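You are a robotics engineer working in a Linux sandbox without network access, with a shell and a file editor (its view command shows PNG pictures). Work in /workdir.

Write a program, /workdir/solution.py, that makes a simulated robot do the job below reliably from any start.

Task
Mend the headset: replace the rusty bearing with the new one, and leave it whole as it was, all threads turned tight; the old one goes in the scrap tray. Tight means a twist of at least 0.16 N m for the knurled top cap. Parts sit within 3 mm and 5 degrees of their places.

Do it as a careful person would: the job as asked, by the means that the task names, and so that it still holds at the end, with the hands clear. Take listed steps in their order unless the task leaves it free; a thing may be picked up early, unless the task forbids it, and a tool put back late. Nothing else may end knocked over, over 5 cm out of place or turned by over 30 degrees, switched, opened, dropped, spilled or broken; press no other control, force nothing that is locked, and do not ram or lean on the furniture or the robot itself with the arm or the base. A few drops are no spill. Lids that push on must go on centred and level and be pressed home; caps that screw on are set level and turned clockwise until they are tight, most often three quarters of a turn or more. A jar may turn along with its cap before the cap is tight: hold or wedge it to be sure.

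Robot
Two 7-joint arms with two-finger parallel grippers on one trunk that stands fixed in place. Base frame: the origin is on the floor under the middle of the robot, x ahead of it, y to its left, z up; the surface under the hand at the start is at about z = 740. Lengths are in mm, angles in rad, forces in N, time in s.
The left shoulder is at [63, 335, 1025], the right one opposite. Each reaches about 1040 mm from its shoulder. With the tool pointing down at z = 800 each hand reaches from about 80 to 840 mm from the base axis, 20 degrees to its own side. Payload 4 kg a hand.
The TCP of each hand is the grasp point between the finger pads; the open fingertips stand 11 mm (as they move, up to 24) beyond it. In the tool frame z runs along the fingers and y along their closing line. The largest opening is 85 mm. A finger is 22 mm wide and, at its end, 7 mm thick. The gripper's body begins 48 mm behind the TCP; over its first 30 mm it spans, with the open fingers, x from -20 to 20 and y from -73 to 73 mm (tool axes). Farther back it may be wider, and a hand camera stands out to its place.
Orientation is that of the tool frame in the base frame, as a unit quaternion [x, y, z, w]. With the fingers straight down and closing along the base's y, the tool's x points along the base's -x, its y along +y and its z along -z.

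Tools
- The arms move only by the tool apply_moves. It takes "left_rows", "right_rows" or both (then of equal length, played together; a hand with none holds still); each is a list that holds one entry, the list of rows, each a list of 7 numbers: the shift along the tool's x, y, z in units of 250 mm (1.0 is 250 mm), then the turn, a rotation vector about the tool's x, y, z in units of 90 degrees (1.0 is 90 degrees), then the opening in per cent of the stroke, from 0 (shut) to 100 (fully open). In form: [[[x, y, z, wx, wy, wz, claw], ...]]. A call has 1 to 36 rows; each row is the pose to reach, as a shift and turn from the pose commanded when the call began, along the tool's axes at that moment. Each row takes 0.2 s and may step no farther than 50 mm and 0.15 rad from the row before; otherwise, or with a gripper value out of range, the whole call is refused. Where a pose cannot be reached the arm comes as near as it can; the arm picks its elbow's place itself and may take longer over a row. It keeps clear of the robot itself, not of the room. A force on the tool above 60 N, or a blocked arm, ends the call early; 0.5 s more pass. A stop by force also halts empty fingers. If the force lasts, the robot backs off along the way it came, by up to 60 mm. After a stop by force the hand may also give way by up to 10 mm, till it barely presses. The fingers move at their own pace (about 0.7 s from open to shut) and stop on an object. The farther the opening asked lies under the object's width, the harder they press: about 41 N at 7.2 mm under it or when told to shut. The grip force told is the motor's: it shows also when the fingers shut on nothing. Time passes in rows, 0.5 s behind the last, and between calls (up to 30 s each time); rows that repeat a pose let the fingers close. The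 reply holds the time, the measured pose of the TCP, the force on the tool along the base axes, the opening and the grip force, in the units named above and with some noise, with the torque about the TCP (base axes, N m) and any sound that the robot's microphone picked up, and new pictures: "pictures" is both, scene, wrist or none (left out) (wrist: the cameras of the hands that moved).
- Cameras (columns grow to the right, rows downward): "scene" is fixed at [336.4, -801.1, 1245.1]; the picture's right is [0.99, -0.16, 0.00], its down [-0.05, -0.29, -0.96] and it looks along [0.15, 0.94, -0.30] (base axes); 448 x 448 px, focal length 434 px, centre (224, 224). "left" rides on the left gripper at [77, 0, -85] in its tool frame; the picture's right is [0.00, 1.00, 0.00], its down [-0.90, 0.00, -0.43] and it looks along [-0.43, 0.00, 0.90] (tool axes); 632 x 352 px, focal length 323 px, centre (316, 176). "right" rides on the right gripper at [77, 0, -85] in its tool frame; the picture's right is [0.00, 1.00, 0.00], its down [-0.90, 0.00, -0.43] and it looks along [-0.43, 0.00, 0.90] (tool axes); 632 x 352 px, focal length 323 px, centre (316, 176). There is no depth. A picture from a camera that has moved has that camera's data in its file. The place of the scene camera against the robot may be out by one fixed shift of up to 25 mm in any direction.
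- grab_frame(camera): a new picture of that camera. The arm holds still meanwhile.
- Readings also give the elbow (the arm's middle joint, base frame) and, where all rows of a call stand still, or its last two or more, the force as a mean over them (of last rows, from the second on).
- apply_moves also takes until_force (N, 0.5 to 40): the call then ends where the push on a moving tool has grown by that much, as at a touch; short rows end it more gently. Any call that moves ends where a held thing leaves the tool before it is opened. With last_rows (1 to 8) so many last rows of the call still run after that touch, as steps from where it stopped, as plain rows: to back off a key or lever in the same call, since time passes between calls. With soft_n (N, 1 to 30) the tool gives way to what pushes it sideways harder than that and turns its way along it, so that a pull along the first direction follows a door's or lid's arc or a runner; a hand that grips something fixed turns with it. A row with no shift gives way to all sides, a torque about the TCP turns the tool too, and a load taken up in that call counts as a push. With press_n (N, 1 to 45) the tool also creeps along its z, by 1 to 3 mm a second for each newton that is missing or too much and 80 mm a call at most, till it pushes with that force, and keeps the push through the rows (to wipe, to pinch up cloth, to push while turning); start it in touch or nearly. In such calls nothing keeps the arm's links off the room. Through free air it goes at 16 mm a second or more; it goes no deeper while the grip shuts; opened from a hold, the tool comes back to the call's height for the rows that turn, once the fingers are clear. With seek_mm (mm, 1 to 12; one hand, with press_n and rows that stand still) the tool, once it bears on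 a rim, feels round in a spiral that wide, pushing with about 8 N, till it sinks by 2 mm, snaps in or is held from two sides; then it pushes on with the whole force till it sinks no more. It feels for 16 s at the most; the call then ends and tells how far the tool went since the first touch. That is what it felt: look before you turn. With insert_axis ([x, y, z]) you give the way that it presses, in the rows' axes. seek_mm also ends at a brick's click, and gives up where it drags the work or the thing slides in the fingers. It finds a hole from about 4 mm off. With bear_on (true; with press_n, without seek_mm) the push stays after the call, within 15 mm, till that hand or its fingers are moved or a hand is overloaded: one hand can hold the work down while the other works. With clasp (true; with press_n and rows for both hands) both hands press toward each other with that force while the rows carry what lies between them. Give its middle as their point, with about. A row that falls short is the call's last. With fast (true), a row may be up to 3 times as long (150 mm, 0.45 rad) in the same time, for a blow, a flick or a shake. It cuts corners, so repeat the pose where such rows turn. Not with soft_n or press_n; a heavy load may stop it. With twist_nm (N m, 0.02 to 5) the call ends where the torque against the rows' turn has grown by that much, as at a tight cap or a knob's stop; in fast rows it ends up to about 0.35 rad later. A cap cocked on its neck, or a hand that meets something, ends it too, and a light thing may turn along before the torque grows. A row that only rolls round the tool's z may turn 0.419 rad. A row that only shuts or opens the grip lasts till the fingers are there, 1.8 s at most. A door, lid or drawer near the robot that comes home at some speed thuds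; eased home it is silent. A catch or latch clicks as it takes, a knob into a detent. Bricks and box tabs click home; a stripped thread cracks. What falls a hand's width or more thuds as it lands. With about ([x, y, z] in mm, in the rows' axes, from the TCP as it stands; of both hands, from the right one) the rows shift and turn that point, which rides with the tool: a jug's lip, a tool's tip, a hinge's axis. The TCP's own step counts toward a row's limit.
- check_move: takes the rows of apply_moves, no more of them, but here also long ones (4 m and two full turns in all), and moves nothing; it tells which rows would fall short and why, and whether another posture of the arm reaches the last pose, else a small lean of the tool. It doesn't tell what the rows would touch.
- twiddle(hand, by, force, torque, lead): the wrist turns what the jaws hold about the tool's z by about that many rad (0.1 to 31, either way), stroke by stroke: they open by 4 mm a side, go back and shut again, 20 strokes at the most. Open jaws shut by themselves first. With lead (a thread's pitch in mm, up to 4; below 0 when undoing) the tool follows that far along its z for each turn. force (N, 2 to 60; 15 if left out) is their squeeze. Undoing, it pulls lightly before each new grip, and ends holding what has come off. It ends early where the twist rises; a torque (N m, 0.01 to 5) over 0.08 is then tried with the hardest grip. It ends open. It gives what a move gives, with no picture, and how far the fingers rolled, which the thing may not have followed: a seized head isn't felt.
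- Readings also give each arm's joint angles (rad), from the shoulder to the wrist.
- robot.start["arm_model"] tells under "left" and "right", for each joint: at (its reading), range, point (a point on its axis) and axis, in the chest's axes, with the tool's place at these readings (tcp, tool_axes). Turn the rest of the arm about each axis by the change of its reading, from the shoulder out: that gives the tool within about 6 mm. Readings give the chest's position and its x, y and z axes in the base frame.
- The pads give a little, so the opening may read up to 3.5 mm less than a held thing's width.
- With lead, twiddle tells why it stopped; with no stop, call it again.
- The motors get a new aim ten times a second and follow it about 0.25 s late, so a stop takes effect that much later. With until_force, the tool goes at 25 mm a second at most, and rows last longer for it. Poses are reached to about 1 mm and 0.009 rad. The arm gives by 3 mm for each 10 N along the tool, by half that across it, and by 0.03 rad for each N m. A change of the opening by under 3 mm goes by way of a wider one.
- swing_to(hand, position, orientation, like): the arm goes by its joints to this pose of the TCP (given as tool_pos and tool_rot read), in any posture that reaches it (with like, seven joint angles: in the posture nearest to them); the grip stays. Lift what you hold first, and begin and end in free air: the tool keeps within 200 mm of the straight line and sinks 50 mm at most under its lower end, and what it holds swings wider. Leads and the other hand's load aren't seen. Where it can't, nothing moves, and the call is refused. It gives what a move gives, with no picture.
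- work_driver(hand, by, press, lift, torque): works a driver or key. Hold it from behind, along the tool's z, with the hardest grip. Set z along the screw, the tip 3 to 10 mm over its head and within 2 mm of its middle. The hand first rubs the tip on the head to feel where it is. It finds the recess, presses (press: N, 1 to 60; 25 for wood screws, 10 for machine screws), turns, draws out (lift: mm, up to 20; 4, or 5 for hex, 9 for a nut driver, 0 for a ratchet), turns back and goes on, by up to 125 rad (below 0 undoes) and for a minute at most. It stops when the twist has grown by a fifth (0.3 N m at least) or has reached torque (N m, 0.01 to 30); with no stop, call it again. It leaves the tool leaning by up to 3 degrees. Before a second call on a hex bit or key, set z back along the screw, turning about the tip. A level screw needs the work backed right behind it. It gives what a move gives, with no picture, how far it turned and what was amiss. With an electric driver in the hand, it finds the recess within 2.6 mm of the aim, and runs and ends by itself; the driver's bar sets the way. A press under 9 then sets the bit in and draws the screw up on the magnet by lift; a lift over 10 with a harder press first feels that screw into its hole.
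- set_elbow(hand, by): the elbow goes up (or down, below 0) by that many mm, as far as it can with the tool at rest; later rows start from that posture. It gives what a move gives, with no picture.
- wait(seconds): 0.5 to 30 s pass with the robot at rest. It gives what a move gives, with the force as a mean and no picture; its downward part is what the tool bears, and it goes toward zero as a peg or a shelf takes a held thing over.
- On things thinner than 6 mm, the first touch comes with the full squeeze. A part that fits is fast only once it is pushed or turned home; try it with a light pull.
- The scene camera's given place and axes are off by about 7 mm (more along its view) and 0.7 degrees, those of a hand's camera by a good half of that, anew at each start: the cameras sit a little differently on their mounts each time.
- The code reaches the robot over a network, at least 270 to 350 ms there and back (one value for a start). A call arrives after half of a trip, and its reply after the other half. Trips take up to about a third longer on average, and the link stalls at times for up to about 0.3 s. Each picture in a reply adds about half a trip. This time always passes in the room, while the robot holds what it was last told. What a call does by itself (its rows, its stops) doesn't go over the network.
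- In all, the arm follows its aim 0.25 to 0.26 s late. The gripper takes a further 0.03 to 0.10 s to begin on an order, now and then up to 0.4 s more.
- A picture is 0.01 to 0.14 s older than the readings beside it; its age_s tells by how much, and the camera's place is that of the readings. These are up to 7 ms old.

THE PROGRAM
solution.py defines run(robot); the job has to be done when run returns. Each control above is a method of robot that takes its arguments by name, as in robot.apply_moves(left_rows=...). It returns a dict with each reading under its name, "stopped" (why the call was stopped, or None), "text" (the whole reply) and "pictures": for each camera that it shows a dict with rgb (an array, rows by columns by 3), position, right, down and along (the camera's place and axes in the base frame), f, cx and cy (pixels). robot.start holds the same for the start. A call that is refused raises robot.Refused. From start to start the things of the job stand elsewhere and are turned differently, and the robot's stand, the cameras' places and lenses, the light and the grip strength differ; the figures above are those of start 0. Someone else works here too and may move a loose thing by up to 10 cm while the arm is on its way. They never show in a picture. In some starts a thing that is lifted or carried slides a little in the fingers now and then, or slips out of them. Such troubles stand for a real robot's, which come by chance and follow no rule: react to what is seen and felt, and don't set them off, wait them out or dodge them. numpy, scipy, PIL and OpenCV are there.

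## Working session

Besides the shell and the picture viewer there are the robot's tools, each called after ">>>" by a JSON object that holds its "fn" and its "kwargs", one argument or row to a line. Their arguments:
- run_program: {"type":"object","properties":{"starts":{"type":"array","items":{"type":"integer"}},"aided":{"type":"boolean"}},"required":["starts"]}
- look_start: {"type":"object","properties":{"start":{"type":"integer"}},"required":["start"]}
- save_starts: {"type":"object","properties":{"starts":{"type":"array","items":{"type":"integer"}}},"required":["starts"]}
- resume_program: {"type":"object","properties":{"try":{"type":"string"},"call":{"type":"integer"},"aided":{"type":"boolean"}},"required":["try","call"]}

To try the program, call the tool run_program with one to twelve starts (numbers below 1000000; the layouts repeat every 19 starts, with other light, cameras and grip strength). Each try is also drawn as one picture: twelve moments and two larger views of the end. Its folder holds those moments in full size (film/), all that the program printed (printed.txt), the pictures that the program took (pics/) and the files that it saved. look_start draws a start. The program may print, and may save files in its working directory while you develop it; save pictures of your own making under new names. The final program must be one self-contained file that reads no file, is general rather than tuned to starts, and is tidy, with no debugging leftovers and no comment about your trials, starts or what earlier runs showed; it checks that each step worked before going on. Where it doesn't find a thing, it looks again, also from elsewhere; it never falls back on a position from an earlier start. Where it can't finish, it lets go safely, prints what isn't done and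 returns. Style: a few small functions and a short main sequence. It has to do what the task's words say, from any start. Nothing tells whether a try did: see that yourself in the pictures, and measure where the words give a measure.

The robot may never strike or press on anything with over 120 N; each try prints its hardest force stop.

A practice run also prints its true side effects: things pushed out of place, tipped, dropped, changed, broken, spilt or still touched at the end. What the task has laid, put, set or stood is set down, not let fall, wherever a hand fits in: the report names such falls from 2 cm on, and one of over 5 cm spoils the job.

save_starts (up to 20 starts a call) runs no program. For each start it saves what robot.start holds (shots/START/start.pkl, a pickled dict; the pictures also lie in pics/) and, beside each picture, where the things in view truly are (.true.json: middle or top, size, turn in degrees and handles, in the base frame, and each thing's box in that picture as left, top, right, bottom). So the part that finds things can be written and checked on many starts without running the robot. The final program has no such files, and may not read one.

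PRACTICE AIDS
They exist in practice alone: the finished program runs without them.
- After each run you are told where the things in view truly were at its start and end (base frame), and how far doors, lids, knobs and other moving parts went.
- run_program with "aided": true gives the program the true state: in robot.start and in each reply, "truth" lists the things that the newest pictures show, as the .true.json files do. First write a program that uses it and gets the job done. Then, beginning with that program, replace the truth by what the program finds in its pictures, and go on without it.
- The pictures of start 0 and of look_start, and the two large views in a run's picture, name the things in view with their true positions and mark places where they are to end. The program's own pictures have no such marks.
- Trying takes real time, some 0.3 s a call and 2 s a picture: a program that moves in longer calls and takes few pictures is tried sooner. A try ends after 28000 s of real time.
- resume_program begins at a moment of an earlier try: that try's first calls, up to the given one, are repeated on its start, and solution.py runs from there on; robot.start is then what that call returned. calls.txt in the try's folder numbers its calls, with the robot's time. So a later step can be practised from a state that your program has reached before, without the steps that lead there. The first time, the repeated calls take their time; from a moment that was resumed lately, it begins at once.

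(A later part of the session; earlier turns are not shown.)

View /workdir/view/a.png

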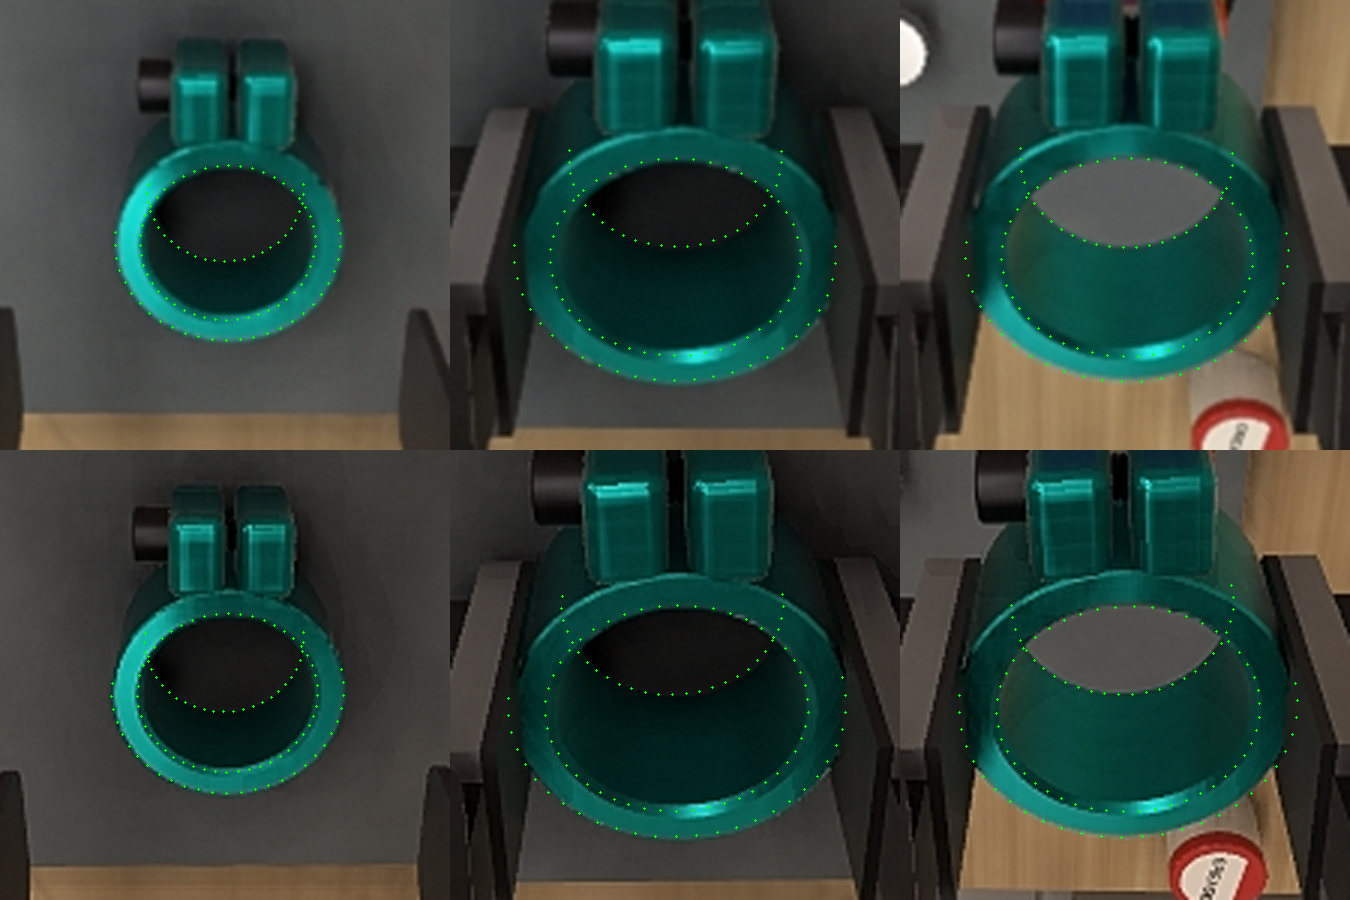

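```bash
cd /workdir && ls && ls dev && wc -l dev/main.py && cat dev/main.py
```

```text
__pycache__
dev
ds
mont.py
pics
runs
shots
solution.py
start0
summ.py
view
base.py
build.sh
cam.py
collect.py
dump.py
m.py
main.py
motion.py
mounts.pkl
t1.py
t10.py
t11.py
t2.py
t3.py
t4.py
t5.py
t6.py
t7.py
t8.py
t9.py
vis.py
wrap.py
713 dev/main.py
"""Swap the rusty bearing of a scooter headset, with the right arm and its hand camera.

Lengths are in mm and angles in degrees. Heights count from the top of the kit's mat.
The pose of a part is (x, y, z, tilt about x, tilt about y) of the middle of its underside;
that of the hand is (x, y, z, yaw, lean about the closing line).
"""
import itertools
from dataclasses import dataclass

import cv2
import numpy as np
from scipy.optimize import least_squares
from scipy.spatial.transform import Rotation as Rot

BENCH, TRAY_FLOOR, PEDESTAL, HOLDER_TOP, STEERER_TOP = -12, 4, 10, 14, 276
LOW, HIGH = 70, 320                # heights at which the hand travels
STEM = 10                          # length of the cap's threaded stem
TIGHT = 0.16                       # N m

# In the kit's frame: the steerer is the origin, and the deck runs along y.
HOLDER_BEARING = -129.0            # direction in which the cap's holder stands
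LANE = (-130, 0)                   # free column in which the hand goes up and down
SPOTS = [(-150, -215), (-190, 110), (-120, 130), (-180, 190), (-200, -55), (-205, 40)]
FRAME = [(0, 0, 0, 27, 280), (0, 0, 110, 30, 220), (0, 140, 560, 54, 150)]  # x, y from, y to, radius, top

# Balls round the hand, in the tool's frame: x, y, z, radius.
HAND = np.array([(0, s * 30, 15, 10) for s in (-1, 1)] + [(0, s * 45, -45, 20) for s in (-1, 1)]
                + [(0, 0, -z, 45) for z in (100, 160, 220, 280)] + [(77, s * 20, -95, 25) for s in (-1, 1)])
LOOKOUTS = [(x, y, 430) for x in (450, 330) for y in (-60, -240, 140)]

# Ranges of hue, saturation and brightness (that of the mat is 1).
COLOURS = dict(wood=(20, 45, 0.3, 0.7, 0.8, 3), red=(-12, 9, 0.5, 1, 0.7, 4), teal=(150, 195, 0.4, 1, 0.3, 4),
               orange=(10, 27, 0.62, 1, 0.9, 4), gold=(29, 52, 0.56, 1, 0.8, 4), blue=(205, 238, 0.35, 1, 0.4, 4),
               brown=(5, 30, 0.25, 0.7, 0.25, 1.25), black=(-30, 330, 0, 0.45, 0, 0.62),
               steel=(-30, 330, 0, 0.36, 0, 9), light=(-30, 330, 0, 0.3, 1.15, 9))

WHOLE, NEAR, FAR = 0, 1, -1        # the half of a circle that shows, as seen from the camera


class Stuck(Exception):
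    """A step that could not be done."""


@dataclass
class Shape:
    colour: str
    face: tuple                    # radius and height of a circle that has the colour
    edges: list                    # radius, height and visible half of each sharp circle


@dataclass(eq=False)
class Part:
    name: str
    width: float
    height: float
    seat: float                    # height of its underside in the headset
    bite: float                    # how far below its top the fingertips can reach there
    shape: Shape
    yaw: float = 0.0               # of the hand that puts it on, in the kit's frame
    pose: np.ndarray = None        # where it lies, while it is off the steerer

    @property
    def top(self):
        return self.seat + self.height


def tube(colour, outer, inner, height):
    return Shape(colour, ((outer + inner) / 2, height),
                 [(outer, height - 0.5, FAR), (outer, 0.5, NEAR), (inner, height - 0.5, NEAR), (inner, 0.5, FAR)])


HOLDER = Shape('wood', (9.5, 14), [(13, 14, WHOLE), (5.85, 12.5, WHOLE)])
STEERER = Shape('steel', (9, 0), [(13.5, -0.5, WHOLE), (3.7, -0.5, WHOLE)])
CAP = Shape('light', (12, 13), [(17.6, 13, WHOLE)])
CLAMP = Shape('teal', (17.2, 22), [(19.4, 21.5, FAR), (15.1, 21.5, WHOLE), (14.9, 0.5, FAR)])
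COVER = Shape('black', (19, 8), [(22.7, 0.5, NEAR), (22.7, 6, FAR), (14.8, 10.5, NEAR), (14.8, 4.5, FAR)])
BEARING = Shape('steel', (17.6, 7), [(18.85, 7, WHOLE), (16.5, 7, WHOLE), (14.85, 6.5, NEAR), (20.2, 6.5, FAR)])


def vec(*values):
    return np.array(values, float)


def wrap(angle, middle=0.0):
    return (angle - middle + 180) % 360 - 180 + middle


def heading(way):
    return np.degrees(np.arctan2(way[1], way[0]))


def towards(angle):
    return vec(np.cos(np.radians(angle)), np.sin(np.radians(angle)))


def tilt_of(poses):
    tilts = np.asarray(poses)[..., 3:]
    return Rot.from_rotvec(np.concatenate([tilts, 0 * tilts[..., :1]], -1), degrees=True)


# ---------------------------------------------------------------- seeing

class View:
    """A picture of the hand camera, with the camera's true mount allowed for."""

    def __init__(self, picture, floor, mount):
        self.picture, self.floor = picture, floor
        self.centre = vec(picture['cx'], picture['cy'])
        self.rgb = np.asarray(picture['rgb'], np.float32)
        self.slopes = {}
        soft = cv2.GaussianBlur(self.rgb, (0, 0), 0.7)
        bright = soft.max(2)
        grey = soft[(soft.min(2) > 0.75 * bright) & (bright > 55) & (bright < 135)]
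        self.hsv = cv2.cvtColor(soft / (np.median(grey, 0) if len(grey) else np.float32(90)), cv2.COLOR_RGB2HSV)
        self.hsv[..., 0] = wrap(self.hsv[..., 0], 150)
        self.remount(mount)

    def remount(self, mount):
        axes = np.array([self.picture[k] for k in ('right', 'down', 'along')], float).T
        self.origin = vec(*self.picture['position']) - (0, 0, self.floor) + axes @ mount[:3]
        self.axes = axes @ Rot.from_rotvec(mount[3:], degrees=True).as_matrix()

    def project(self, points):
        d = (points - self.origin) @ self.axes
        return d[..., :2] / np.maximum(d[..., 2:], 1) * self.picture['f'] + self.centre

    def on_level(self, pixels, z):
        rays = np.c_[(pixels - self.centre) / self.picture['f'], np.ones(len(pixels))] @ self.axes.T
        return self.origin + rays * (z - self.origin[2]) / np.minimum(rays[:, 2:], -0.05)

    def mask(self, colour):
        limits = np.reshape(COLOURS[colour], (3, 2))
        return np.all((self.hsv >= limits[:, 0]) & (self.hsv <= limits[:, 1]), 2).astype(np.float32)

    def slope(self, blur):
        if blur not in self.slopes:
            soft = cv2.GaussianBlur(np.sqrt(self.rgb + 4), (0, 0), blur)
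            self.slopes[blur] = [cv2.Sobel(soft, cv2.CV_32F, dx, 1 - dx) * blur / 8 for dx in (1, 0)]
        return self.slopes[blur]

    def blob(self, colour, z):
        """The largest patch of a colour, as points at height z."""
        count, labels, stats, _ = cv2.connectedComponentsWithStats(self.mask(colour).astype(np.uint8))
        if count < 2:
            return np.zeros((0, 3))
        return self.on_level(np.argwhere(labels == 1 + stats[1:, 4].argmax())[:, ::-1] + 0.5, z)


def sample(image, pixels):
    pixels = (pixels - 0.5).astype(np.float32)
    return np.concatenate([cv2.remap(image, pixels[i:i + 30000], None, cv2.INTER_LINEAR)
                           for i in range(0, len(pixels), 30000)])


def circles(sizes, poses, count):
    """Points and outward directions of circles (radius, height) on a part at each pose."""
    out = np.tile([(*towards(360 * k / count), 0) for k in range(count)], (len(sizes), 1))
    radius, height = np.repeat([size[:2] for size in sizes], count, 0).T
    turn = tilt_of(poses).as_matrix().transpose(0, 2, 1)
    points = out * radius[:, None] + np.outer(height, (0, 0, 1))
    return points @ turn + poses[:, None, :3], out @ turn, np.cross((0, 0, 1), out) @ turn


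def colour_score(view, shape, poses):
    return sample(view.mask(shape.colour), view.project(circles([shape.face], poses, 16)[0])).mean(1)


def edge_score(view, shape, poses, blur, count=48):
    """How well the picture's edges follow the shape's circles, from 0 to 1, for each pose."""
    points, out, forward = circles(shape.edges, poses, count)
    pixels = view.project(points)
    way = view.project(points + 0.1 * forward) - pixels
    way /= np.linalg.norm(way, axis=-1, keepdims=True) + 1e-9
    gx, gy = (sample(slope, pixels) for slope in view.slope(blur))
    across = np.linalg.norm(gx * way[..., 1:] - gy * way[..., :1], axis=-1)
    along = np.linalg.norm(gx * way[..., :1] + gy * way[..., 1:], axis=-1)
    edge = np.maximum(across - along, 0)
    side = np.repeat([e[2] for e in shape.edges], count)
    facing = np.sum(out * (view.origin - points), -1) / np.linalg.norm(view.origin - points, axis=-1)
    weight = np.where(side == WHOLE, 1, np.clip(side * facing * 10 + 0.1, 0, 1))
    return np.sum(weight * edge / (edge + 0.6), 1) / np.sum(weight, 1)


def refine(views, shape, pose, free=np.eye(5)[:2]):
    """Climb to the best pose along the free directions. Gives the pose and its score."""
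    steps = np.array(list(itertools.product((0, -1, 1), repeat=len(free)))) @ np.array(free, float)
    for blur in (2.0, 1.0):
        size = blur / 2
        for _ in range(60):
            scores = np.mean([edge_score(view, shape, pose + size * steps, blur) for view in views], 0)
            pose = pose + size * steps[scores.argmax()]
            size /= 1 if scores.argmax() else 2
            if size < 0.05:
                break
    return pose, scores.max() * np.mean([colour_score(view, shape, pose[None])[0] for view in views]) ** 0.5


def detect(view, shape, rests, near=None, within=np.inf):
    """The best pose of a shape in a picture, and its score. A rest is a height and two tilts."""
    pixels = np.mgrid[0:view.rgb.shape[1]:2, 0:view.rgb.shape[0]:2].reshape(2, -1).T
    best = (None, 0.0)
    for z, *tilts in rests:
        poses = np.c_[view.on_level(pixels, z), np.tile(tilts, (len(pixels), 1))]
        poses = poses[np.linalg.norm(poses[:, :3] - view.origin, axis=1) < 900]
        if near is not None:
            poses = poses[np.linalg.norm(poses[:, :2] - near[:2], axis=1) < within]
        if len(poses):
            poses = poses[colour_score(view, shape, poses) > 0.35]
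        if not len(poses):
            continue
        scores = np.concatenate([edge_score(view, shape, some, 2.0, 20)
                                 for some in np.array_split(poses, len(poses) // 4000 + 1)])
        for _ in range(4):
            if scores.max() > 0:
                pose = poses[scores.argmax()]
                best = max(best, refine([view], shape, pose), key=lambda found: found[1])
                scores[np.linalg.norm(poses[:, :2] - pose[:2], axis=1) < 4] = 0
    return best


def lug_heading(view, pose):
    """Direction in which the clamp's two lugs point."""
    angles = np.arange(0, 360, 0.5)
    points = circles([(r, h) for r in (25, 27, 29) for h in (14, 17, 20)], pose[None], len(angles))[0]
    teal = sample(view.mask('teal'), view.project(points)).reshape(-1, len(angles)).mean(0)
    rough = angles[np.argmax([teal[abs(wrap(angles - a)) < 20].sum() for a in angles])]
    near = abs(wrap(angles - rough)) < 35
    return rough + np.average(wrap(angles - rough)[near], weights=teal[near] + 1e-9)


# ---------------------------------------------------------------- moving

def attitude(yaw, lean=0.0):
    return Rot.from_euler('ZY', (yaw, 180 + lean), degrees=True)


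def reach(gap):
    """How far the fingertips stand beyond the TCP at an opening."""
    return np.sqrt(57.15 ** 2 - (gap / 2 - 5) ** 2) - 32.8


class Hand:
    """One arm, moved through poses in the base frame."""

    def __init__(self, robot, side):
        self.robot, self.side = robot, side
        self.floor = 740.0 - BENCH
        self.mount = np.zeros(6)
        self.resync(robot.start)

    def read(self, reply):
        self.reply, self.stopped = reply, reply['stopped']
        self.pos = vec(*reply[self.side + '_tool_pos']) - (0, 0, self.floor)
        self.rot = Rot.from_quat(reply[self.side + '_tool_rot'])
        self.opening = reply[self.side + '_opening']

    def resync(self, reply):
        """Take the measured pose for the commanded one."""
        self.read(reply)
        _, across, along = self.rot.as_matrix().T
        yaw = wrap(heading(across) - 90, -90)
        self.goal = vec(*self.pos, yaw, np.degrees(np.arcsin(-along[:2] @ towards(yaw))))
        self.aim, self.aim_rot, self.gap, self.gain = self.pos, self.rot, self.opening, 0.9

    def send(self, poses, **options):
        back = self.aim_rot.inv()
        rows = [[*back.apply(p[:3] - self.aim) / 250, *(back * attitude(*p[3:])).as_rotvec(degrees=True) / 90,
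                 min(self.gap / 0.85, 100)] for p in poses]
        self.read(self.robot.apply_moves(**{self.side + '_rows': [np.array(rows).tolist()]}, **options))
        self.goal, rot = poses[-1], attitude(*poses[-1][3:])
        self.miss = np.linalg.norm(self.pos - self.goal[:3])
        if self.stopped or self.miss > 5:
            gap = self.gap
            self.resync(self.reply)
            self.gap = gap
            return False
        self.aim = self.goal[:3] + self.gain * (self.pos - self.goal[:3])
        self.aim_rot = rot * Rot.from_rotvec(self.gain * (rot.inv() * self.rot).as_rotvec())
        self.gain = 0.35
        return True

    def move(self, *poses, gap=None, step=40.0, hold=0, pictures='none', **options):
        """Go straight through poses, which keep what they leave out. Tells whether the hand got there."""
        self.gap = self.gap if gap is None else gap
        path = [self.goal]
        for pose, size in zip(poses, np.broadcast_to(step, len(poses))):
            pose = np.r_[pose, path[-1][len(pose):]]
            way = pose - path[-1]
            count = np.ceil(max(np.linalg.norm(way[:3]) / size, np.linalg.norm(way[3:]) / 7.6) - 0.01)
            path += list(np.linspace(path[-1], pose, int(count) + 1)[1:])
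        path = (path[1:] or path) + [path[-1]] * hold
        while path:
            count = sum(abs(p[3] - self.goal[3]) < 160 for p in path[:36])
            now, path = path[:count], path[count:]
            if not self.send(now, pictures='none' if path else pictures, **options):
                return False
        return True

    def settle(self, pose, tolerance=0.5):
        for _ in range(4):
            self.move(pose)
            if self.miss < tolerance:
                return

    def grip(self, gap):
        self.move(gap=gap, hold=2)

    def holds(self, part):
        return abs(self.opening - part.width) < 2.5

    def view(self):
        if self.side not in (self.reply.get('pictures') or {}):
            self.read(self.robot.apply_moves(
                **{self.side + '_rows': [[[0, 0, 0, 0, 0, 0, min(self.gap / 0.85, 100)]]]}, pictures='wrist'))
        return View(self.reply['pictures'][self.side], self.floor, self.mount)


# ---------------------------------------------------------------- the job

class Job:
    def __init__(self, robot):
        self.robot, self.hand = robot, Hand(robot, 'right')
        self.cap = Part('top cap', 36, 13, 278, 12, CAP)
        self.clamp = Part('clamp', 38.5, 22, 256, 24, CLAMP, yaw=-90)
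        self.orange = Part('orange spacer', 35.5, 10, 246, 9.6, tube('orange', 17.9, 14.9, 10))
        self.gold = Part('gold spacer', 35.5, 10, 236, 9.6, tube('gold', 17.9, 14.9, 10))
        self.cover = Part('dust cover', 44.5, 11, 225, 16, COVER)
< truncated lines 363-429 >
...None

    def spot_tray(self, view):
        red = view.blob('red', 15)
        if len(red) < 500:
            return None
        middle, sides, _ = cv2.minAreaRect(red[:, :2].astype(np.float32))
        return vec(*middle) if 75 < min(sides) < 125 and 100 < max(sides) < 160 else None

    def survey(self):
        Hand(self.robot, 'left').move(vec(250, 520, 500))
        self.holder = self.look_for('holder', self.spot_holder)
        self.find_steerer(self.look_for('top cap', self.spot_cap))
        self.tray = self.look_for('scrap tray', self.spot_tray)
        self.calibrate()
        self.sight_cap()

    def find_steerer(self, pose):
        self.axis = pose[:2]
        self.yaw = wrap(heading(self.holder[:2] - self.axis) - HOLDER_BEARING)

    def calibrate(self):
        """Find the camera's true mount from views of the holder, and the mat's height by touching that."""
        hand, views = self.hand, []
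        self.travel(self.over(self.holder, 110))
        for x, y, z, yaw in [(0, 0, 110, 0), (45, 0, 165, 0), (-50, -60, 125, 0), (10, 40, 85, 0), (0, 0, 65, 0),
                             (0, 0, 65, -90), (-40, -30, 145, -90), (-30, -40, 145, -180), (0, 0, 65, -180)]:
            xy = self.holder[:2] + self.in_kit(x, y) - self.axis
            hand.move(self.over(xy, z, yaw), hold=2, pictures='wrist')
            view = hand.view()
            pose, score = detect(view, HOLDER, [(0, 0, 0)], self.holder, 30)
            if score > 0.45:
                views.append((view, view.project(pose[:3] + (0, 0, HOLDER_TOP))))
        if len(views) < 6:
            raise Stuck('the camera could not be calibrated')
        self.solve_mount(views)
        hand.move(self.over(self.holder, 65), gap=14)
        if hand.move(vec(*self.holder[:2], 46), vec(*self.holder[:2], 22), step=(5, 1.5), until_force=3):
            raise Stuck('the holder was not felt')
        hand.floor += hand.pos[2] - reach(14) - HOLDER_TOP
        hand.resync(hand.reply)
        self.solve_mount(views)

    def solve_mount(self, views):
        def errors(x):
            for view, _ in views:
                view.floor = self.hand.floor
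                view.remount(x[:6])
            seen = [view.project(vec(*x[6:], HOLDER_TOP)) - pixel for view, pixel in views]
            return np.r_[np.ravel(seen) / 0.3, x[:3] / 8, x[3:6] / 0.6]
        best = least_squares(errors, np.r_[self.hand.mount, self.holder[:2]], loss='soft_l1').x
        self.hand.mount, self.holder = best[:6], vec(*best[6:], 0, 0, 0)

    def sight_cap(self):
        """Measure the steerer's axis on the cap, from two sides, and how the clamp is turned."""
        for _ in range(3):
            seen = []
            for yaw in (0, -90):
                self.travel(self.over(self.axis, HIGH, yaw), gap=60, hold=2, pictures='wrist')
                view = self.hand.view()
                seen.append(detect(view, CAP, [(self.cap.seat, 0, 0)], self.axis, 25))
            if min(score for _, score in seen) > 0.35 and np.linalg.norm(seen[0][0] - seen[1][0]) < 1.5:
                self.find_steerer((seen[0][0] + seen[1][0]) / 2)
                self.lugs = lug_heading(view, vec(*self.axis, self.clamp.seat, 0, 0))
                return
            self.find_steerer(self.look_for('top cap', self.spot_cap))
        raise Stuck('the top cap could not be measured')

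    # ---- at the steerer

    def feel_top(self, yaw):
        """Press on whatever is uppermost round the steerer, and give its height."""
        hand = self.hand
        self.travel(self.over(self.axis, HIGH, yaw), gap=33)
        hand.settle(self.over(self.axis, HIGH - 3, yaw), 0.6)
        hand.move(self.over(self.axis, 210 + reach(33), yaw), step=4, until_force=5)
        return hand.pos[2] - reach(33)

    def clear_steerer(self, part):
        self.hand.grip(part.width + 14)
        self.hand.move(vec(*self.hand.goal[:2], HIGH), step=20)

    def close_on(self, part, pose):
        """Grip a part that lies between the fingers, and note how it sits there."""
        hand = self.hand
        hand.move(gap=part.width - 10, hold=3, pictures='wrist')
        if not hand.holds(part):
            return False
        self.note_hold(part, pose)
        return True

    def note_hold(self, part, pose):
        hand = self.hand
        self.held = hand.rot.inv().apply(pose[:3] - hand.pos)
        self.held[1], self.held_tilt, self.first_sight = self.middle, 0.0, None

    def take_off(self, part):
        """Lift a part off the steerer. Tells whether it is held."""
        hand = self.hand
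        top = self.feel_top(part.yaw)
        if top < part.top - 2.5:
            part.pose = vec(*self.in_kit(*LANE), 0, 0, 0)
            self.clear_steerer(part)
            return False
        hand.move(hand.goal[:3] + (0, 0, 2), gap=part.width + 14, hold=2)
        top = part.top if top < part.top + 2.5 else top
        hand.settle(self.over(self.axis, top - part.bite + reach(part.width), part.yaw), 0.4)
        if part is self.cap:
            return self.unscrew(top)
        if self.close_on(part, vec(*self.axis, top - part.height, 0, 0)) and self.lift_off(part):
            return True
        self.clear_steerer(part)
        return False

    def lift_off(self, part):
        return self.hand.move(vec(*self.hand.goal[:2], HIGH), step=5, until_force=20) and self.hand.holds(part)

    def unscrew(self, top):
        hand, cap = self.hand, self.cap
        for _ in range(6):
            hand.resync(self.robot.twiddle(hand='right', by=-9.4, lead=-1.0, force=30))
            if hand.holds(cap):
                hand.gap = cap.width - 10
                self.held, self.held_tilt, self.first_sight = vec(0, self.middle, reach(cap.width) - 2), 0.0, None
                if self.lift_off(cap):
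                    hand.move(vec(*hand.goal[:3], self.yaw, 0))
                    return hand.holds(cap)
                break
            hand.grip(cap.width + 14)
            hand.settle(self.over(self.axis, cap.top - cap.bite + reach(cap.width)))
        self.clear_steerer(cap)
        return False

    # ---- in the hand

    def sight_held(self, part):
        """The held part's place in the tool's frame as the camera sees it: at the noted depth, and at any."""
        hand = self.hand
        view, (x, y, z) = hand.view(), hand.rot.as_matrix().T
        start = np.r_[hand.pos + hand.rot.apply(self.held), hand.goal[4] * towards(hand.goal[3] + 90)]
        ray = (start[:3] - view.origin) / np.linalg.norm(start[:3] - view.origin)
        free = [(*x, 0, 0), (*y, 0, 0), (*2 * ray, 0, 0), (0, 0, 0, *3 * y[:2])]
        grid = start + np.mgrid[-9:9.1, -2:2.1, -4:4.1, -8:8.1].reshape(4, -1).T @ np.array(free)
        flat, flat_score = refine([view], part.shape, start, free[:2])
        deep, _ = refine([view], part.shape, flat, free[:3])
        rough = grid[np.argmax(edge_score(view, part.shape, grid, 2.0, 24) * colour_score(view, part.shape, grid))]
        full, full_score = refine([view], part.shape, rough, free)
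        local = [hand.rot.inv().apply(pose[:3] - hand.pos) for pose in (flat, deep, full)]
        return local, (full - start)[3:] @ y[:2], flat_score, full_score

    def check_hold(self, part):
        """Look at how the part sits in the fingers now. Tells whether it is level there."""
        (flat, deep, full), tilt, flat_score, full_score = self.sight_held(part)
        if full_score > flat_score + 0.08:
            self.held, self.held_tilt = full, tilt * (abs(tilt) > 5)
        elif self.first_sight is None:
            self.held = flat
        elif abs(flat[0] - self.first_sight[0][0]) < 0.9:
            self.held = flat
        else:
            self.held = self.first_sight[0] + deep - self.first_sight[1]
        return not self.held_tilt

    def carrying(self, xy, z, yaw):
        """The hand's pose that has the held part level, with its underside at a point."""
        turn = (self.yaw + yaw, -self.held_tilt)
        return vec(*(vec(*xy[:2], z) - attitude(*turn).apply(self.held)), *turn)

    # ---- on the bench

    def locate(self, part):
        """Bring the hand over a part that lies about, looking round for it if it has moved."""
        hand = self.hand
        for attempt in range(8):
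            if attempt:
                part.pose = self.search(part, attempt)
            if part.pose is None:
                continue
            grasp = self.grasp_for(part)
            self.travel(np.r_[grasp[:2], grasp[2] + 55, grasp[3:]], gap=part.width + 14, hold=1, pictures='wrist')
            view = hand.view()
            rests = [part.pose[2:]]
            pose, score = detect(view, part.shape, rests, part.pose, 40)
            if score > 0.3:
                part.pose = pose
                if part is self.clamp:
                    self.lugs_now = lug_heading(view, pose)
                return
        raise Stuck(f'the {part.name} is not to be seen')

    def search(self, part, attempt):
        lookouts = [(-130, 0, 0), (-110, -170, 0), (-110, 200, 0), (-250, 0, 0), (40, -130, -90), (-130, 350, 0), (0, 0, 0)]
        x, y, yaw = lookouts[attempt - 1]
        self.travel(self.over(self.in_kit(x, y), HIGH, yaw), gap=85, hold=1, pictures='wrist')
        pose, score = detect(self.hand.view(), part.shape, [(0, 0, 0), (PEDESTAL, 0, 0)][:1 + (part is self.new)])
        return pose if score > 0.33 else None

    def grasp_for(self, part):
        tips = max(part.pose[2] - (3 if part is self.cap else 5), 0.1)
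        return self.over(part.pose, tips + reach(part.width), part.yaw)

    def pick_up(self, part):
        hand = self.hand
        self.locate(part)
        grasp = self.grasp_for(part)
        hand.move(np.r_[grasp[:2], grasp[2] + part.height + 8])
        hand.move(grasp, step=5, until_force=8)
        hand.settle(grasp, 0.45)
        if self.close_on(part, part.pose):
            self.first_sight = self.sight_held(part)[0]
            if part is self.clamp:
                self.lugs_held = self.lugs_now - hand.goal[3]
            return True
        hand.grip(part.width + 14)
        return False

    def set_down(self, part, xy, z, aimed=False):
        """Lower the held part till it rests at about height z, and let go. Tells whether it did."""
        hand = self.hand
        hover = z + 10 + STEM * (part is self.cap)
        self.travel(self.carrying(xy, hover, part.yaw), hold=1, pictures='wrist' if aimed else 'none')
        if hand.holds(part) and aimed:
            self.check_hold(part)
        if hand.holds(part):
            hand.move(self.carrying(xy, hover - 2, part.yaw), self.carrying(xy, z - 8, part.yaw),
                      step=(5, 2.5), until_force=3)
        part.pose = vec(*(hand.pos + hand.rot.apply(self.held))[:2], z, 0, 0)
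        if not hand.holds(part):
            return False
        hand.grip(part.width + 12)
        hand.move(hand.goal[:3] + (0, 0, 50), hold=1, pictures='wrist')
        pose, score = detect(hand.view(), part.shape, [(z, 0, 0)], part.pose, 8)
        if score > 0.3:
            part.pose = pose
        return score > 0.3

    def park(self, part):
        if part is self.cap:
            done = self.set_down(part, self.holder, HOLDER_TOP, aimed=True)
            self.middle = self.held[1] if done else self.middle
            return done
        if part is self.cover:
            return self.set_down(part, self.gold.pose, self.gold.pose[2] + 6, aimed=True)
        taken = [p.pose[:2] for p in self.parts if p.pose is not None and p is not part]
        for spot in (self.in_kit(*s) for s in SPOTS):
            if all(np.linalg.norm(spot - t) > 55 for t in taken) and np.linalg.norm(spot - self.tray) > 110:
                return self.set_down(part, spot, 0)
        raise Stuck(f'there is no room for the {part.name}')

    def scrap(self, part):
        return self.set_down(part, self.tray, TRAY_FLOOR)

    def put_on(self, part):
        """Thread the held part over the steerer, down to its seat. Tells whether it sits there."""
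        hand, yaw = self.hand, part.yaw
        if part is self.clamp and self.first_sight is not None:
            yaw = wrap(self.lugs - self.lugs_held - self.yaw, -90)
        entry = self.clamp.top + STEM if part is self.cap else STEERER_TOP
        hover = self.carrying(self.axis, entry + 13, yaw)
        self.travel(np.r_[hover[:2], max(hover[2], HIGH), hover[3:]], hold=1, pictures='wrist')
        part.pose = None
        if not hand.holds(part):
            return False
        if not self.check_hold(part):
            self.park(part)
            return False
        entered = hand.move(self.carrying(self.axis, entry + 3, yaw), self.carrying(self.axis, entry - 5.5 - 2 * (part is not self.cap), yaw),
                            step=(5, 1.5), until_force=4)
        if hand.holds(part) and not entered:
            if self.lift_off(part):
                self.park(part)
                return False
        elif hand.holds(part):
            hand.move(self.carrying(self.axis, part.seat - 3, yaw), step=4 if part is not self.cap else 1.5, until_force=9 if part is not self.cap else 4)
        self.clear_steerer(part)
        top = self.feel_top(part.yaw)
        return abs(top - part.top - 4 * (part is self.cap)) < 2

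    def bring(self, part, place):
        """Take a part from wherever it is and place it, starting over when it is lost or doesn't go."""
        for _ in range(8):
            taken = self.take_off(part) if part.pose is None else self.pick_up(part)
            if taken and place(part):
                return
        raise Stuck(f'the {part.name} could not be put in its place')

    def tighten(self):
        hand, cap = self.hand, self.cap
        for _ in range(6):
            top = self.feel_top(0)
            hand.move(hand.goal[:3] + (0, 0, 2), gap=cap.width + 14, hold=2)
            hand.settle(self.over(self.axis, max(top - 11, cap.seat + 3) + reach(cap.width)))
            hand.resync(self.robot.twiddle(hand='right', by=9.4, lead=1.0, force=20, torque=0.25))
            stopped = hand.stopped
            self.clear_steerer(cap)
            if stopped:
                break
        self.feel_top(0)
        hand.move(hand.goal[:3] + (0, 0, 2), gap=cap.width + 14, hold=2)
        for twist in (0.2, 0.3):
            hand.settle(self.over(self.axis, cap.seat + 2 + reach(cap.width)))
            hand.grip(0)
            hand.move(hand.goal + (0, 0, 0, -30, 0), twist_nm=twist)
            hand.grip(50)
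        self.clear_steerer(cap)


def run(robot):
    job = Job(robot)
    try:
        job.survey()
        job.new.pose = vec(*job.in_kit(-185, -130), PEDESTAL, 0, 0)
        for part in [job.cap] + job.stack[::-1]:
            job.bring(part, job.park)
        job.bring(job.rusty, job.scrap)
        for part in [job.new] + job.stack + [job.cap]:
            job.bring(part, job.put_on)
        job.tighten()
    except (Stuck, robot.Refused) as trouble:
        print('Not finished:', trouble)
```

```bash
cd /workdir && cat dev/wrap.py dev/build.sh dev/vis.py dev/t3.py dev/t9.py; ls runs
```

```text
# ================= practice logging =================
import pickle as _pk, traceback as _tb
_LOG = []
_F = open('trace.txt', 'w')
_DEPTH = [0]
def _fmt(v):
    if isinstance(v, Part): return v.name
    if isinstance(v, np.ndarray): return str(np.round(v, 1).tolist())
    if isinstance(v, (float, np.floating)): return f'{v:.2f}'
    if isinstance(v, (list, tuple)): return '(' + ','.join(_fmt(x) for x in v[:6]) + ')'
    if isinstance(v, (View, Shape)) or callable(v): return getattr(v, '__name__', getattr(v, 'colour', 'view'))
    return str(v)
def _say(*a):
    print(' ' * _DEPTH[0] + ' '.join(str(x) for x in a), file=_F, flush=True)
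class _Spy:
    def __init__(s, robot): s._r = robot; s.start = robot.start; s.Refused = robot.Refused; s.t = 0; s.n = 0
    def __getattr__(s, name):
        f = getattr(s._r, name)
        def call(**k):
            r = f(**k); s.n += 1
            s.t = r.get('t', s.t)
            if 'right_tool_pos' in r:
                ex = [l for l in r['text'].split('\n') if l and not l.startswith(('left', 'chest', 'right', 't:', 'stopped', 'stops so', 'picture', 'truth'))]
                opts = {a: b for a, b in k.items() if not a.endswith('rows') and a != 'pictures'}
                rv = (Rot.from_quat(r['right_tool_rot']) * attitude(0).inv()).as_rotvec(degrees=True)
                _say(f"#{s.n} t{s.t}", name[:5], opts or '', _fmt(np.array(r['right_tool_pos']) - (0, 0, 752)), _fmt(rv), 'F', r['right_ft_force'], 'Tz', r['right_ft_torque'][2], 'op', r['right_opening'], 'g', r['right_gripper_force'], (r['stopped'] or '')[:110], str(ex)[:200] if ex else '', f'PIC{len(_LOG)}' if r.get('pictures') else '')
            for cam, p in (r.get('pictures') or {}).items():
                _LOG.append(dict(n=s.n, t=s.t, pic=p, pos=r.get('right_tool_pos'), rot=r.get('right_tool_rot'), opening=r.get('right_opening'), truth=r.get('truth'), ctx=list(_CTX)))
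            return r
        return call
_CTX = []
def _trace(owner, name):
    f = getattr(owner, name) if owner else globals()[name]
    def g(*a, **k):
        args = a[1:] if owner else a
        label = name + '(' + ','.join(_fmt(x) for x in args)[:90] + ')'
        if owner: _say('>', label); _CTX.append(label)
        _DEPTH[0] += 1
        try: r = f(*a, **k)
        finally:
            _DEPTH[0] -= 1
            if owner: _CTX.pop()
        if r is not None: _say('<', name if owner else label, '=', _fmt(r))
        if owner and name in ('take_off', 'pick_up', 'park', 'scrap', 'put_on') and not r: _BRIEF.append(f'{name}({a[1].name})@{a[0].robot.t:.0f}')
        if owner and name in ('calibrate', 'sight_cap'): _say('mount', _fmt(a[0].hand.mount), 'floor', a[0].hand.floor, 'axis', _fmt(a[0].axis), 'yaw', _fmt(a[0].yaw), 'lugs', _fmt(getattr(a[0], 'lugs', None))); _META.update(mount=a[0].hand.mount, floor=a[0].hand.floor, axis=a[0].axis)
        return r
    g.__name__ = name
    setattr(owner, name, g) if owner else globals().__setitem__(name, g)
_BRIEF = []; _META = {}
for _n, _v in list(vars(Job).items()):
    if callable(_v) and _n not in ('__init__', 'in_kit', 'kit_xy', 'in_front', 'over', 'clearance', 'travel', 'carrying', 'solve_mount', 'grasp_for', 'note_hold', 'find_steerer'): _trace(Job, _n)
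for _n in ('detect', 'lug_heading'): _trace(None, _n)
_run = run
def run(robot):
    spy = _Spy(robot)
    try: _run(spy)
    except Exception: print(_tb.format_exc()[-900:])
    finally:
        print('t', spy.t, 'retries:', ' '.join(_BRIEF))
        _pk.dump((_META, _LOG), open('log.pkl', 'wb'))
cat /workdir/dev/main.py /workdir/dev/wrap.py > /workdir/solution.py; python3 -m py_compile /workdir/solution.py
import itertools
import numpy as np, cv2
from scipy.spatial.transform import Rotation as Rot
from scipy.optimize import least_squares

WHOLE, NEAR, FAR = 0, 1, -1
def tube(outer, inner, height):
    return [(outer, height, WHOLE), (inner, height, WHOLE), (outer, 0, NEAR), (inner, 0, FAR)]
SHAPES = dict(
    holder=[(12, 14, WHOLE), (5, 14, WHOLE), (12, 0, NEAR)],
    steerer=[(14.3, -1, FAR), (4, 0, WHOLE)],
    orange=tube(17.5, 14.6, 10), gold=tube(17.5, 14.6, 10), blue=tube(17.5, 14.6, 5),
    clamp=tube(19, 14.6, 22), rusty=tube(20, 15, 7), new=tube(20, 15, 7),
    dust=[(22, 0, NEAR), (22, 6, FAR), (15, 11, WHOLE)],
    cap=[(17.6, 13, WHOLE), (17.6, 0, NEAR)])

class View:
    def __init__(self, picture, mount=np.zeros(6)):
        self.picture = picture
        self.remount(mount)
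        self.rgb = np.asarray(picture['rgb'], np.float32)
        self.slopes = {}
    def remount(self, mount):
        p = self.picture
        axes = np.array([p['right'], p['down'], p['along']], float).T
        self.origin = np.array(p['position'], float) + axes @ mount[:3]
        self.axes = axes @ Rot.from_rotvec(mount[3:], degrees=True).as_matrix()
    def project(self, points):
        d = (points - self.origin) @ self.axes
        return d[..., :2] / np.maximum(d[..., 2:], 1) * self.picture['f'] + [self.picture['cx'], self.picture['cy']]
    def onz(self, uv, z):
        p = self.picture
        d = self.axes @ [(uv[0]-p['cx'])/p['f'], (uv[1]-p['cy'])/p['f'], 1]
        return self.origin + d * (z - self.origin[2]) / d[2]
    def slope(self, blur):
        if blur not in self.slopes:
            soft = cv2.GaussianBlur(np.sqrt(self.rgb + 4), (0, 0), blur)
            self.slopes[blur] = [cv2.Sobel(soft, cv2.CV_32F, dx, 1 - dx) * blur / 8 for dx in (1, 0)]
        return self.slopes[blur]

def sample(image, uv):
    return cv2.remap(image, (uv - 0.5).astype(np.float32), None, cv2.INTER_LINEAR)

def rim(shape, n=48):
    a = np.arange(n) * 2 * np.pi / n
    out = np.stack([np.cos(a), np.sin(a), 0 * a], 1)
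    pts = np.concatenate([out * r + [0, 0, h] for r, h, _ in shape])
    return pts, np.tile(out, (len(shape), 1)), np.repeat([s for _, _, s in shape], n)

def edge_score(view, shape, poses, blur):
    pts, out, side = rim(shape)
    turn = Rot.from_rotvec(np.c_[poses[:, 3:5], np.zeros(len(poses))], degrees=True).as_matrix().transpose(0, 2, 1)
    world = pts @ turn + poses[:, None, :3]
    uv = view.project(world)
    t = view.project(world + np.cross([0, 0, 0.1], out) @ turn) - uv
    t /= np.linalg.norm(t, axis=-1, keepdims=True) + 1e-9
    gx, gy = (sample(g, uv) for g in view.slope(blur))
    across = np.linalg.norm(gx * t[..., 1:] - gy * t[..., :1], axis=-1)
    along = np.linalg.norm(gx * t[..., :1] + gy * t[..., 1:], axis=-1)
    e = np.maximum(across - along, 0)
    ray = view.origin - world
    facing = np.sum((out @ turn) * ray, -1) / np.linalg.norm(ray, axis=-1)
    w = np.where(side == 0, 1, np.clip(side * facing * 10, 0, 1))
    return np.sum(w * e / (e + 0.6), 1) / np.sum(w, 1)

def refine(view, shape, pose, free, blurs=(2.0, 1.0), step=1.0):
    moves = np.array(list(itertools.product((0, -1, 1), repeat=len(free)))) @ np.array(free, float)
    pose = np.array(pose, float)
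    for blur in blurs:
        s = step * blur / 2
        for _ in range(60):
            scores = edge_score(view, shape, pose + s * moves, blur)
            k = scores.argmax()
            pose = pose + s * moves[k]
            if k == 0:
                s /= 2
                if s < 0.04: break
    return pose, scores[k]
XY = np.eye(5)[:2]; XYZ = np.eye(5)[:3]
def scan(view, shape, centre, span, step, blur=2.0):
    g = np.arange(-span, span + 1e-6, step)
    poses = np.array([[centre[0] + a, centre[1] + b, centre[2], 0, 0] for a in g for b in g])
    return poses[edge_score(view, shape, poses, blur).argmax()]
def draw(view, shape, pose, zoom=3, half=70):
    pts, out, side = rim(shape)
    R = Rot.from_rotvec([*pose[3:5], 0], degrees=True)
    w = R.apply(pts) + pose[:3]
    vis = (side == 0) | (side * np.sum(R.apply(out) * (view.origin - w), -1) > 0)
    uv = view.project(w); c = uv.mean(0).astype(int)
    im = cv2.copyMakeBorder(view.picture['rgb'][..., ::-1], 300, 300, 300, 300, 0)
    im = cv2.resize(im[c[1]-half+300:c[1]+half+300, c[0]-half+300:c[0]+half+300], None, fx=zoom, fy=zoom, interpolation=cv2.INTER_CUBIC)
    for p in uv[vis]:
        q = (p - c + half) * zoom - 0.5
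        cv2.circle(im, (int(round(q[0])), int(round(q[1]))), 1, (0, 255, 0), -1)
    return im
def montage(ims, cols, path):
    ims = list(ims)
    while len(ims) % cols: ims.append(np.zeros_like(ims[0]))
    cv2.imwrite(path, np.vstack([np.hstack(ims[i:i+cols]) for i in range(0, len(ims), cols)]))
import sys,pickle; sys.path.insert(0,'dev')
from vis import *
np.set_printoptions(precision=2,suppress=True,linewidth=170)
def find(T,name):
    for t in T:
        if name in t['name'] and 'centre' in t: return t
def tune(items,shape,fixh=(),rng=1.5):
    out=[]
    for i,(r,h,s) in enumerate(shape):
        best=max((np.mean([edge_score(v,[(r+dr,h+dh,s)],p[None],0.8)[0] for v,p in items]),r+dr,h+dh) for dr in np.arange(-rng,rng+.01,0.15) for dh in ([0] if i in fixh else np.arange(-rng,rng+.01,0.15)))
        out.append((round(best[1],2),round(best[2],2),s)); print('   ',out[-1],round(best[0],2))
    return [(float(a),float(b),c) for a,b,c in out]
if __name__=='__main__':
  LL={s:pickle.load(open(f'runs/013_start{s}/log.pkl','rb')) for s in (4,6,7)}
  shape=[(13,14,WHOLE),(13,0,NEAR),(6,12.5,WHOLE)]
  M={}
  for rep in range(2):
    items=[]
    for s,L in LL.items():
        B=np.array(find(L[0]['truth'],'new bearing')['centre']); H=np.array([B[0]+80,B[1],752])
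        views=[View(e['pic']) for e in L if e['tag']=='cal']
        mount=np.zeros(6); c=H+[0,0,14]
        for it in range(2):
            obs=[]
            for v in views:
                v.remount(mount)
                p,sc=refine(v,shape,scan(v,shape,c-[0,0,14],12,1),XY)
                obs.append(v.project(p[:3]+[0,0,14]))
            def res(x):
                r=[]
                for v,o in zip(views,obs):
                    v.remount(x[:6]); r+=list((v.project(x[6:])-o)/0.2)
                return np.r_[r,x[:3]/4,x[3:6]/0.5,(x[8]-766)/0.2*ZP]
            for ZP in (0,1):
                o=least_squares(res,np.r_[mount,c]); 
                if it: print(ZP,o.x,'rms px',(0.2*np.sqrt(np.mean(o.fun[:16]**2))).round(2))
            mount,c=o.x[:6],o.x[6:]
        M[s]=mount
        for v in views: v.remount(mount); items.append((v,np.r_[c-[0,0,14],0,0]))
    shape=tune(items,shape,fixh=[0])
  pickle.dump(M,open('dev/mounts.pkl','wb'))
  shape=[(14.3,-1,FAR),(13.5,0,NEAR),(4,0,WHOLE),(3.1,-1,WHOLE)]
  for rep in range(2):
    items=[]
    for s,L in LL.items():
        B=np.array(find(L[0]['truth'],'new bearing')['centre'])
        for e in L:
            if e['tag'] in ('stack clamp','stack gold','on clamp','on gold'):
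                v=View(e['pic'],M[s]); g=np.array([B[0]+185.2,B[1]+130.3,1028])
                p,sc=refine(v,shape,scan(v,shape,g,6,0.5),XY)
                print('  ',e['tag'],p[:2],round(sc,2),end=';')
                items.append((v,p))
        print()
    shape=tune(items,shape,rng=0.9)
import sys,pickle,time,json,glob; sys.path.insert(0,'dev')
from main import *
from t3 import find
np.set_printoptions(precision=1,suppress=True,linewidth=190)
class R: pass
for s in range(19):
    st=pickle.load(open(f'shots/{s}/start.pkl','rb')); r=R(); r.start=st; j=Job(r); v=j.hand.view()
    T=json.load(open(glob.glob(f'shots/{s}/pics/*scene.true.json')[0])); T=T if isinstance(T,list) else T['things']
    c=np.array(find(T,'cap')['centre'][:2]); t=time.time()
    p,sc=detect(v,HOLDER,[(0,0,0)]); j.holder=np.r_[c-(105,130),0,0,0]
    cp=j.spot_cap(v); tr=j.spot_tray(v); t=time.time()-t
    b,sb=detect(v,BEARING,[(10,0,0)])
    print(s,c,'holder',p[:2]-c,round(sc,2),'cap',None if cp is None else cp[:2]-c,'tray',None if tr is None else tr-c,'new',b[:2]-c,round(sb,2),round(t,1))
002_start8
003_start8
004_start8
005_start8
006_start8
007_start8
008_start0
008_start1
008_start2
008_start8
009_start0
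009_start3
009_start4
009_start5
009_start6
009_start8
010_start0
010_start3
010_start5
011_start0
011_start3
011_start5
012_start4
012_start6
012_start7
013_start4
013_start6
013_start7
014_start4
015_start1
015_start7
```

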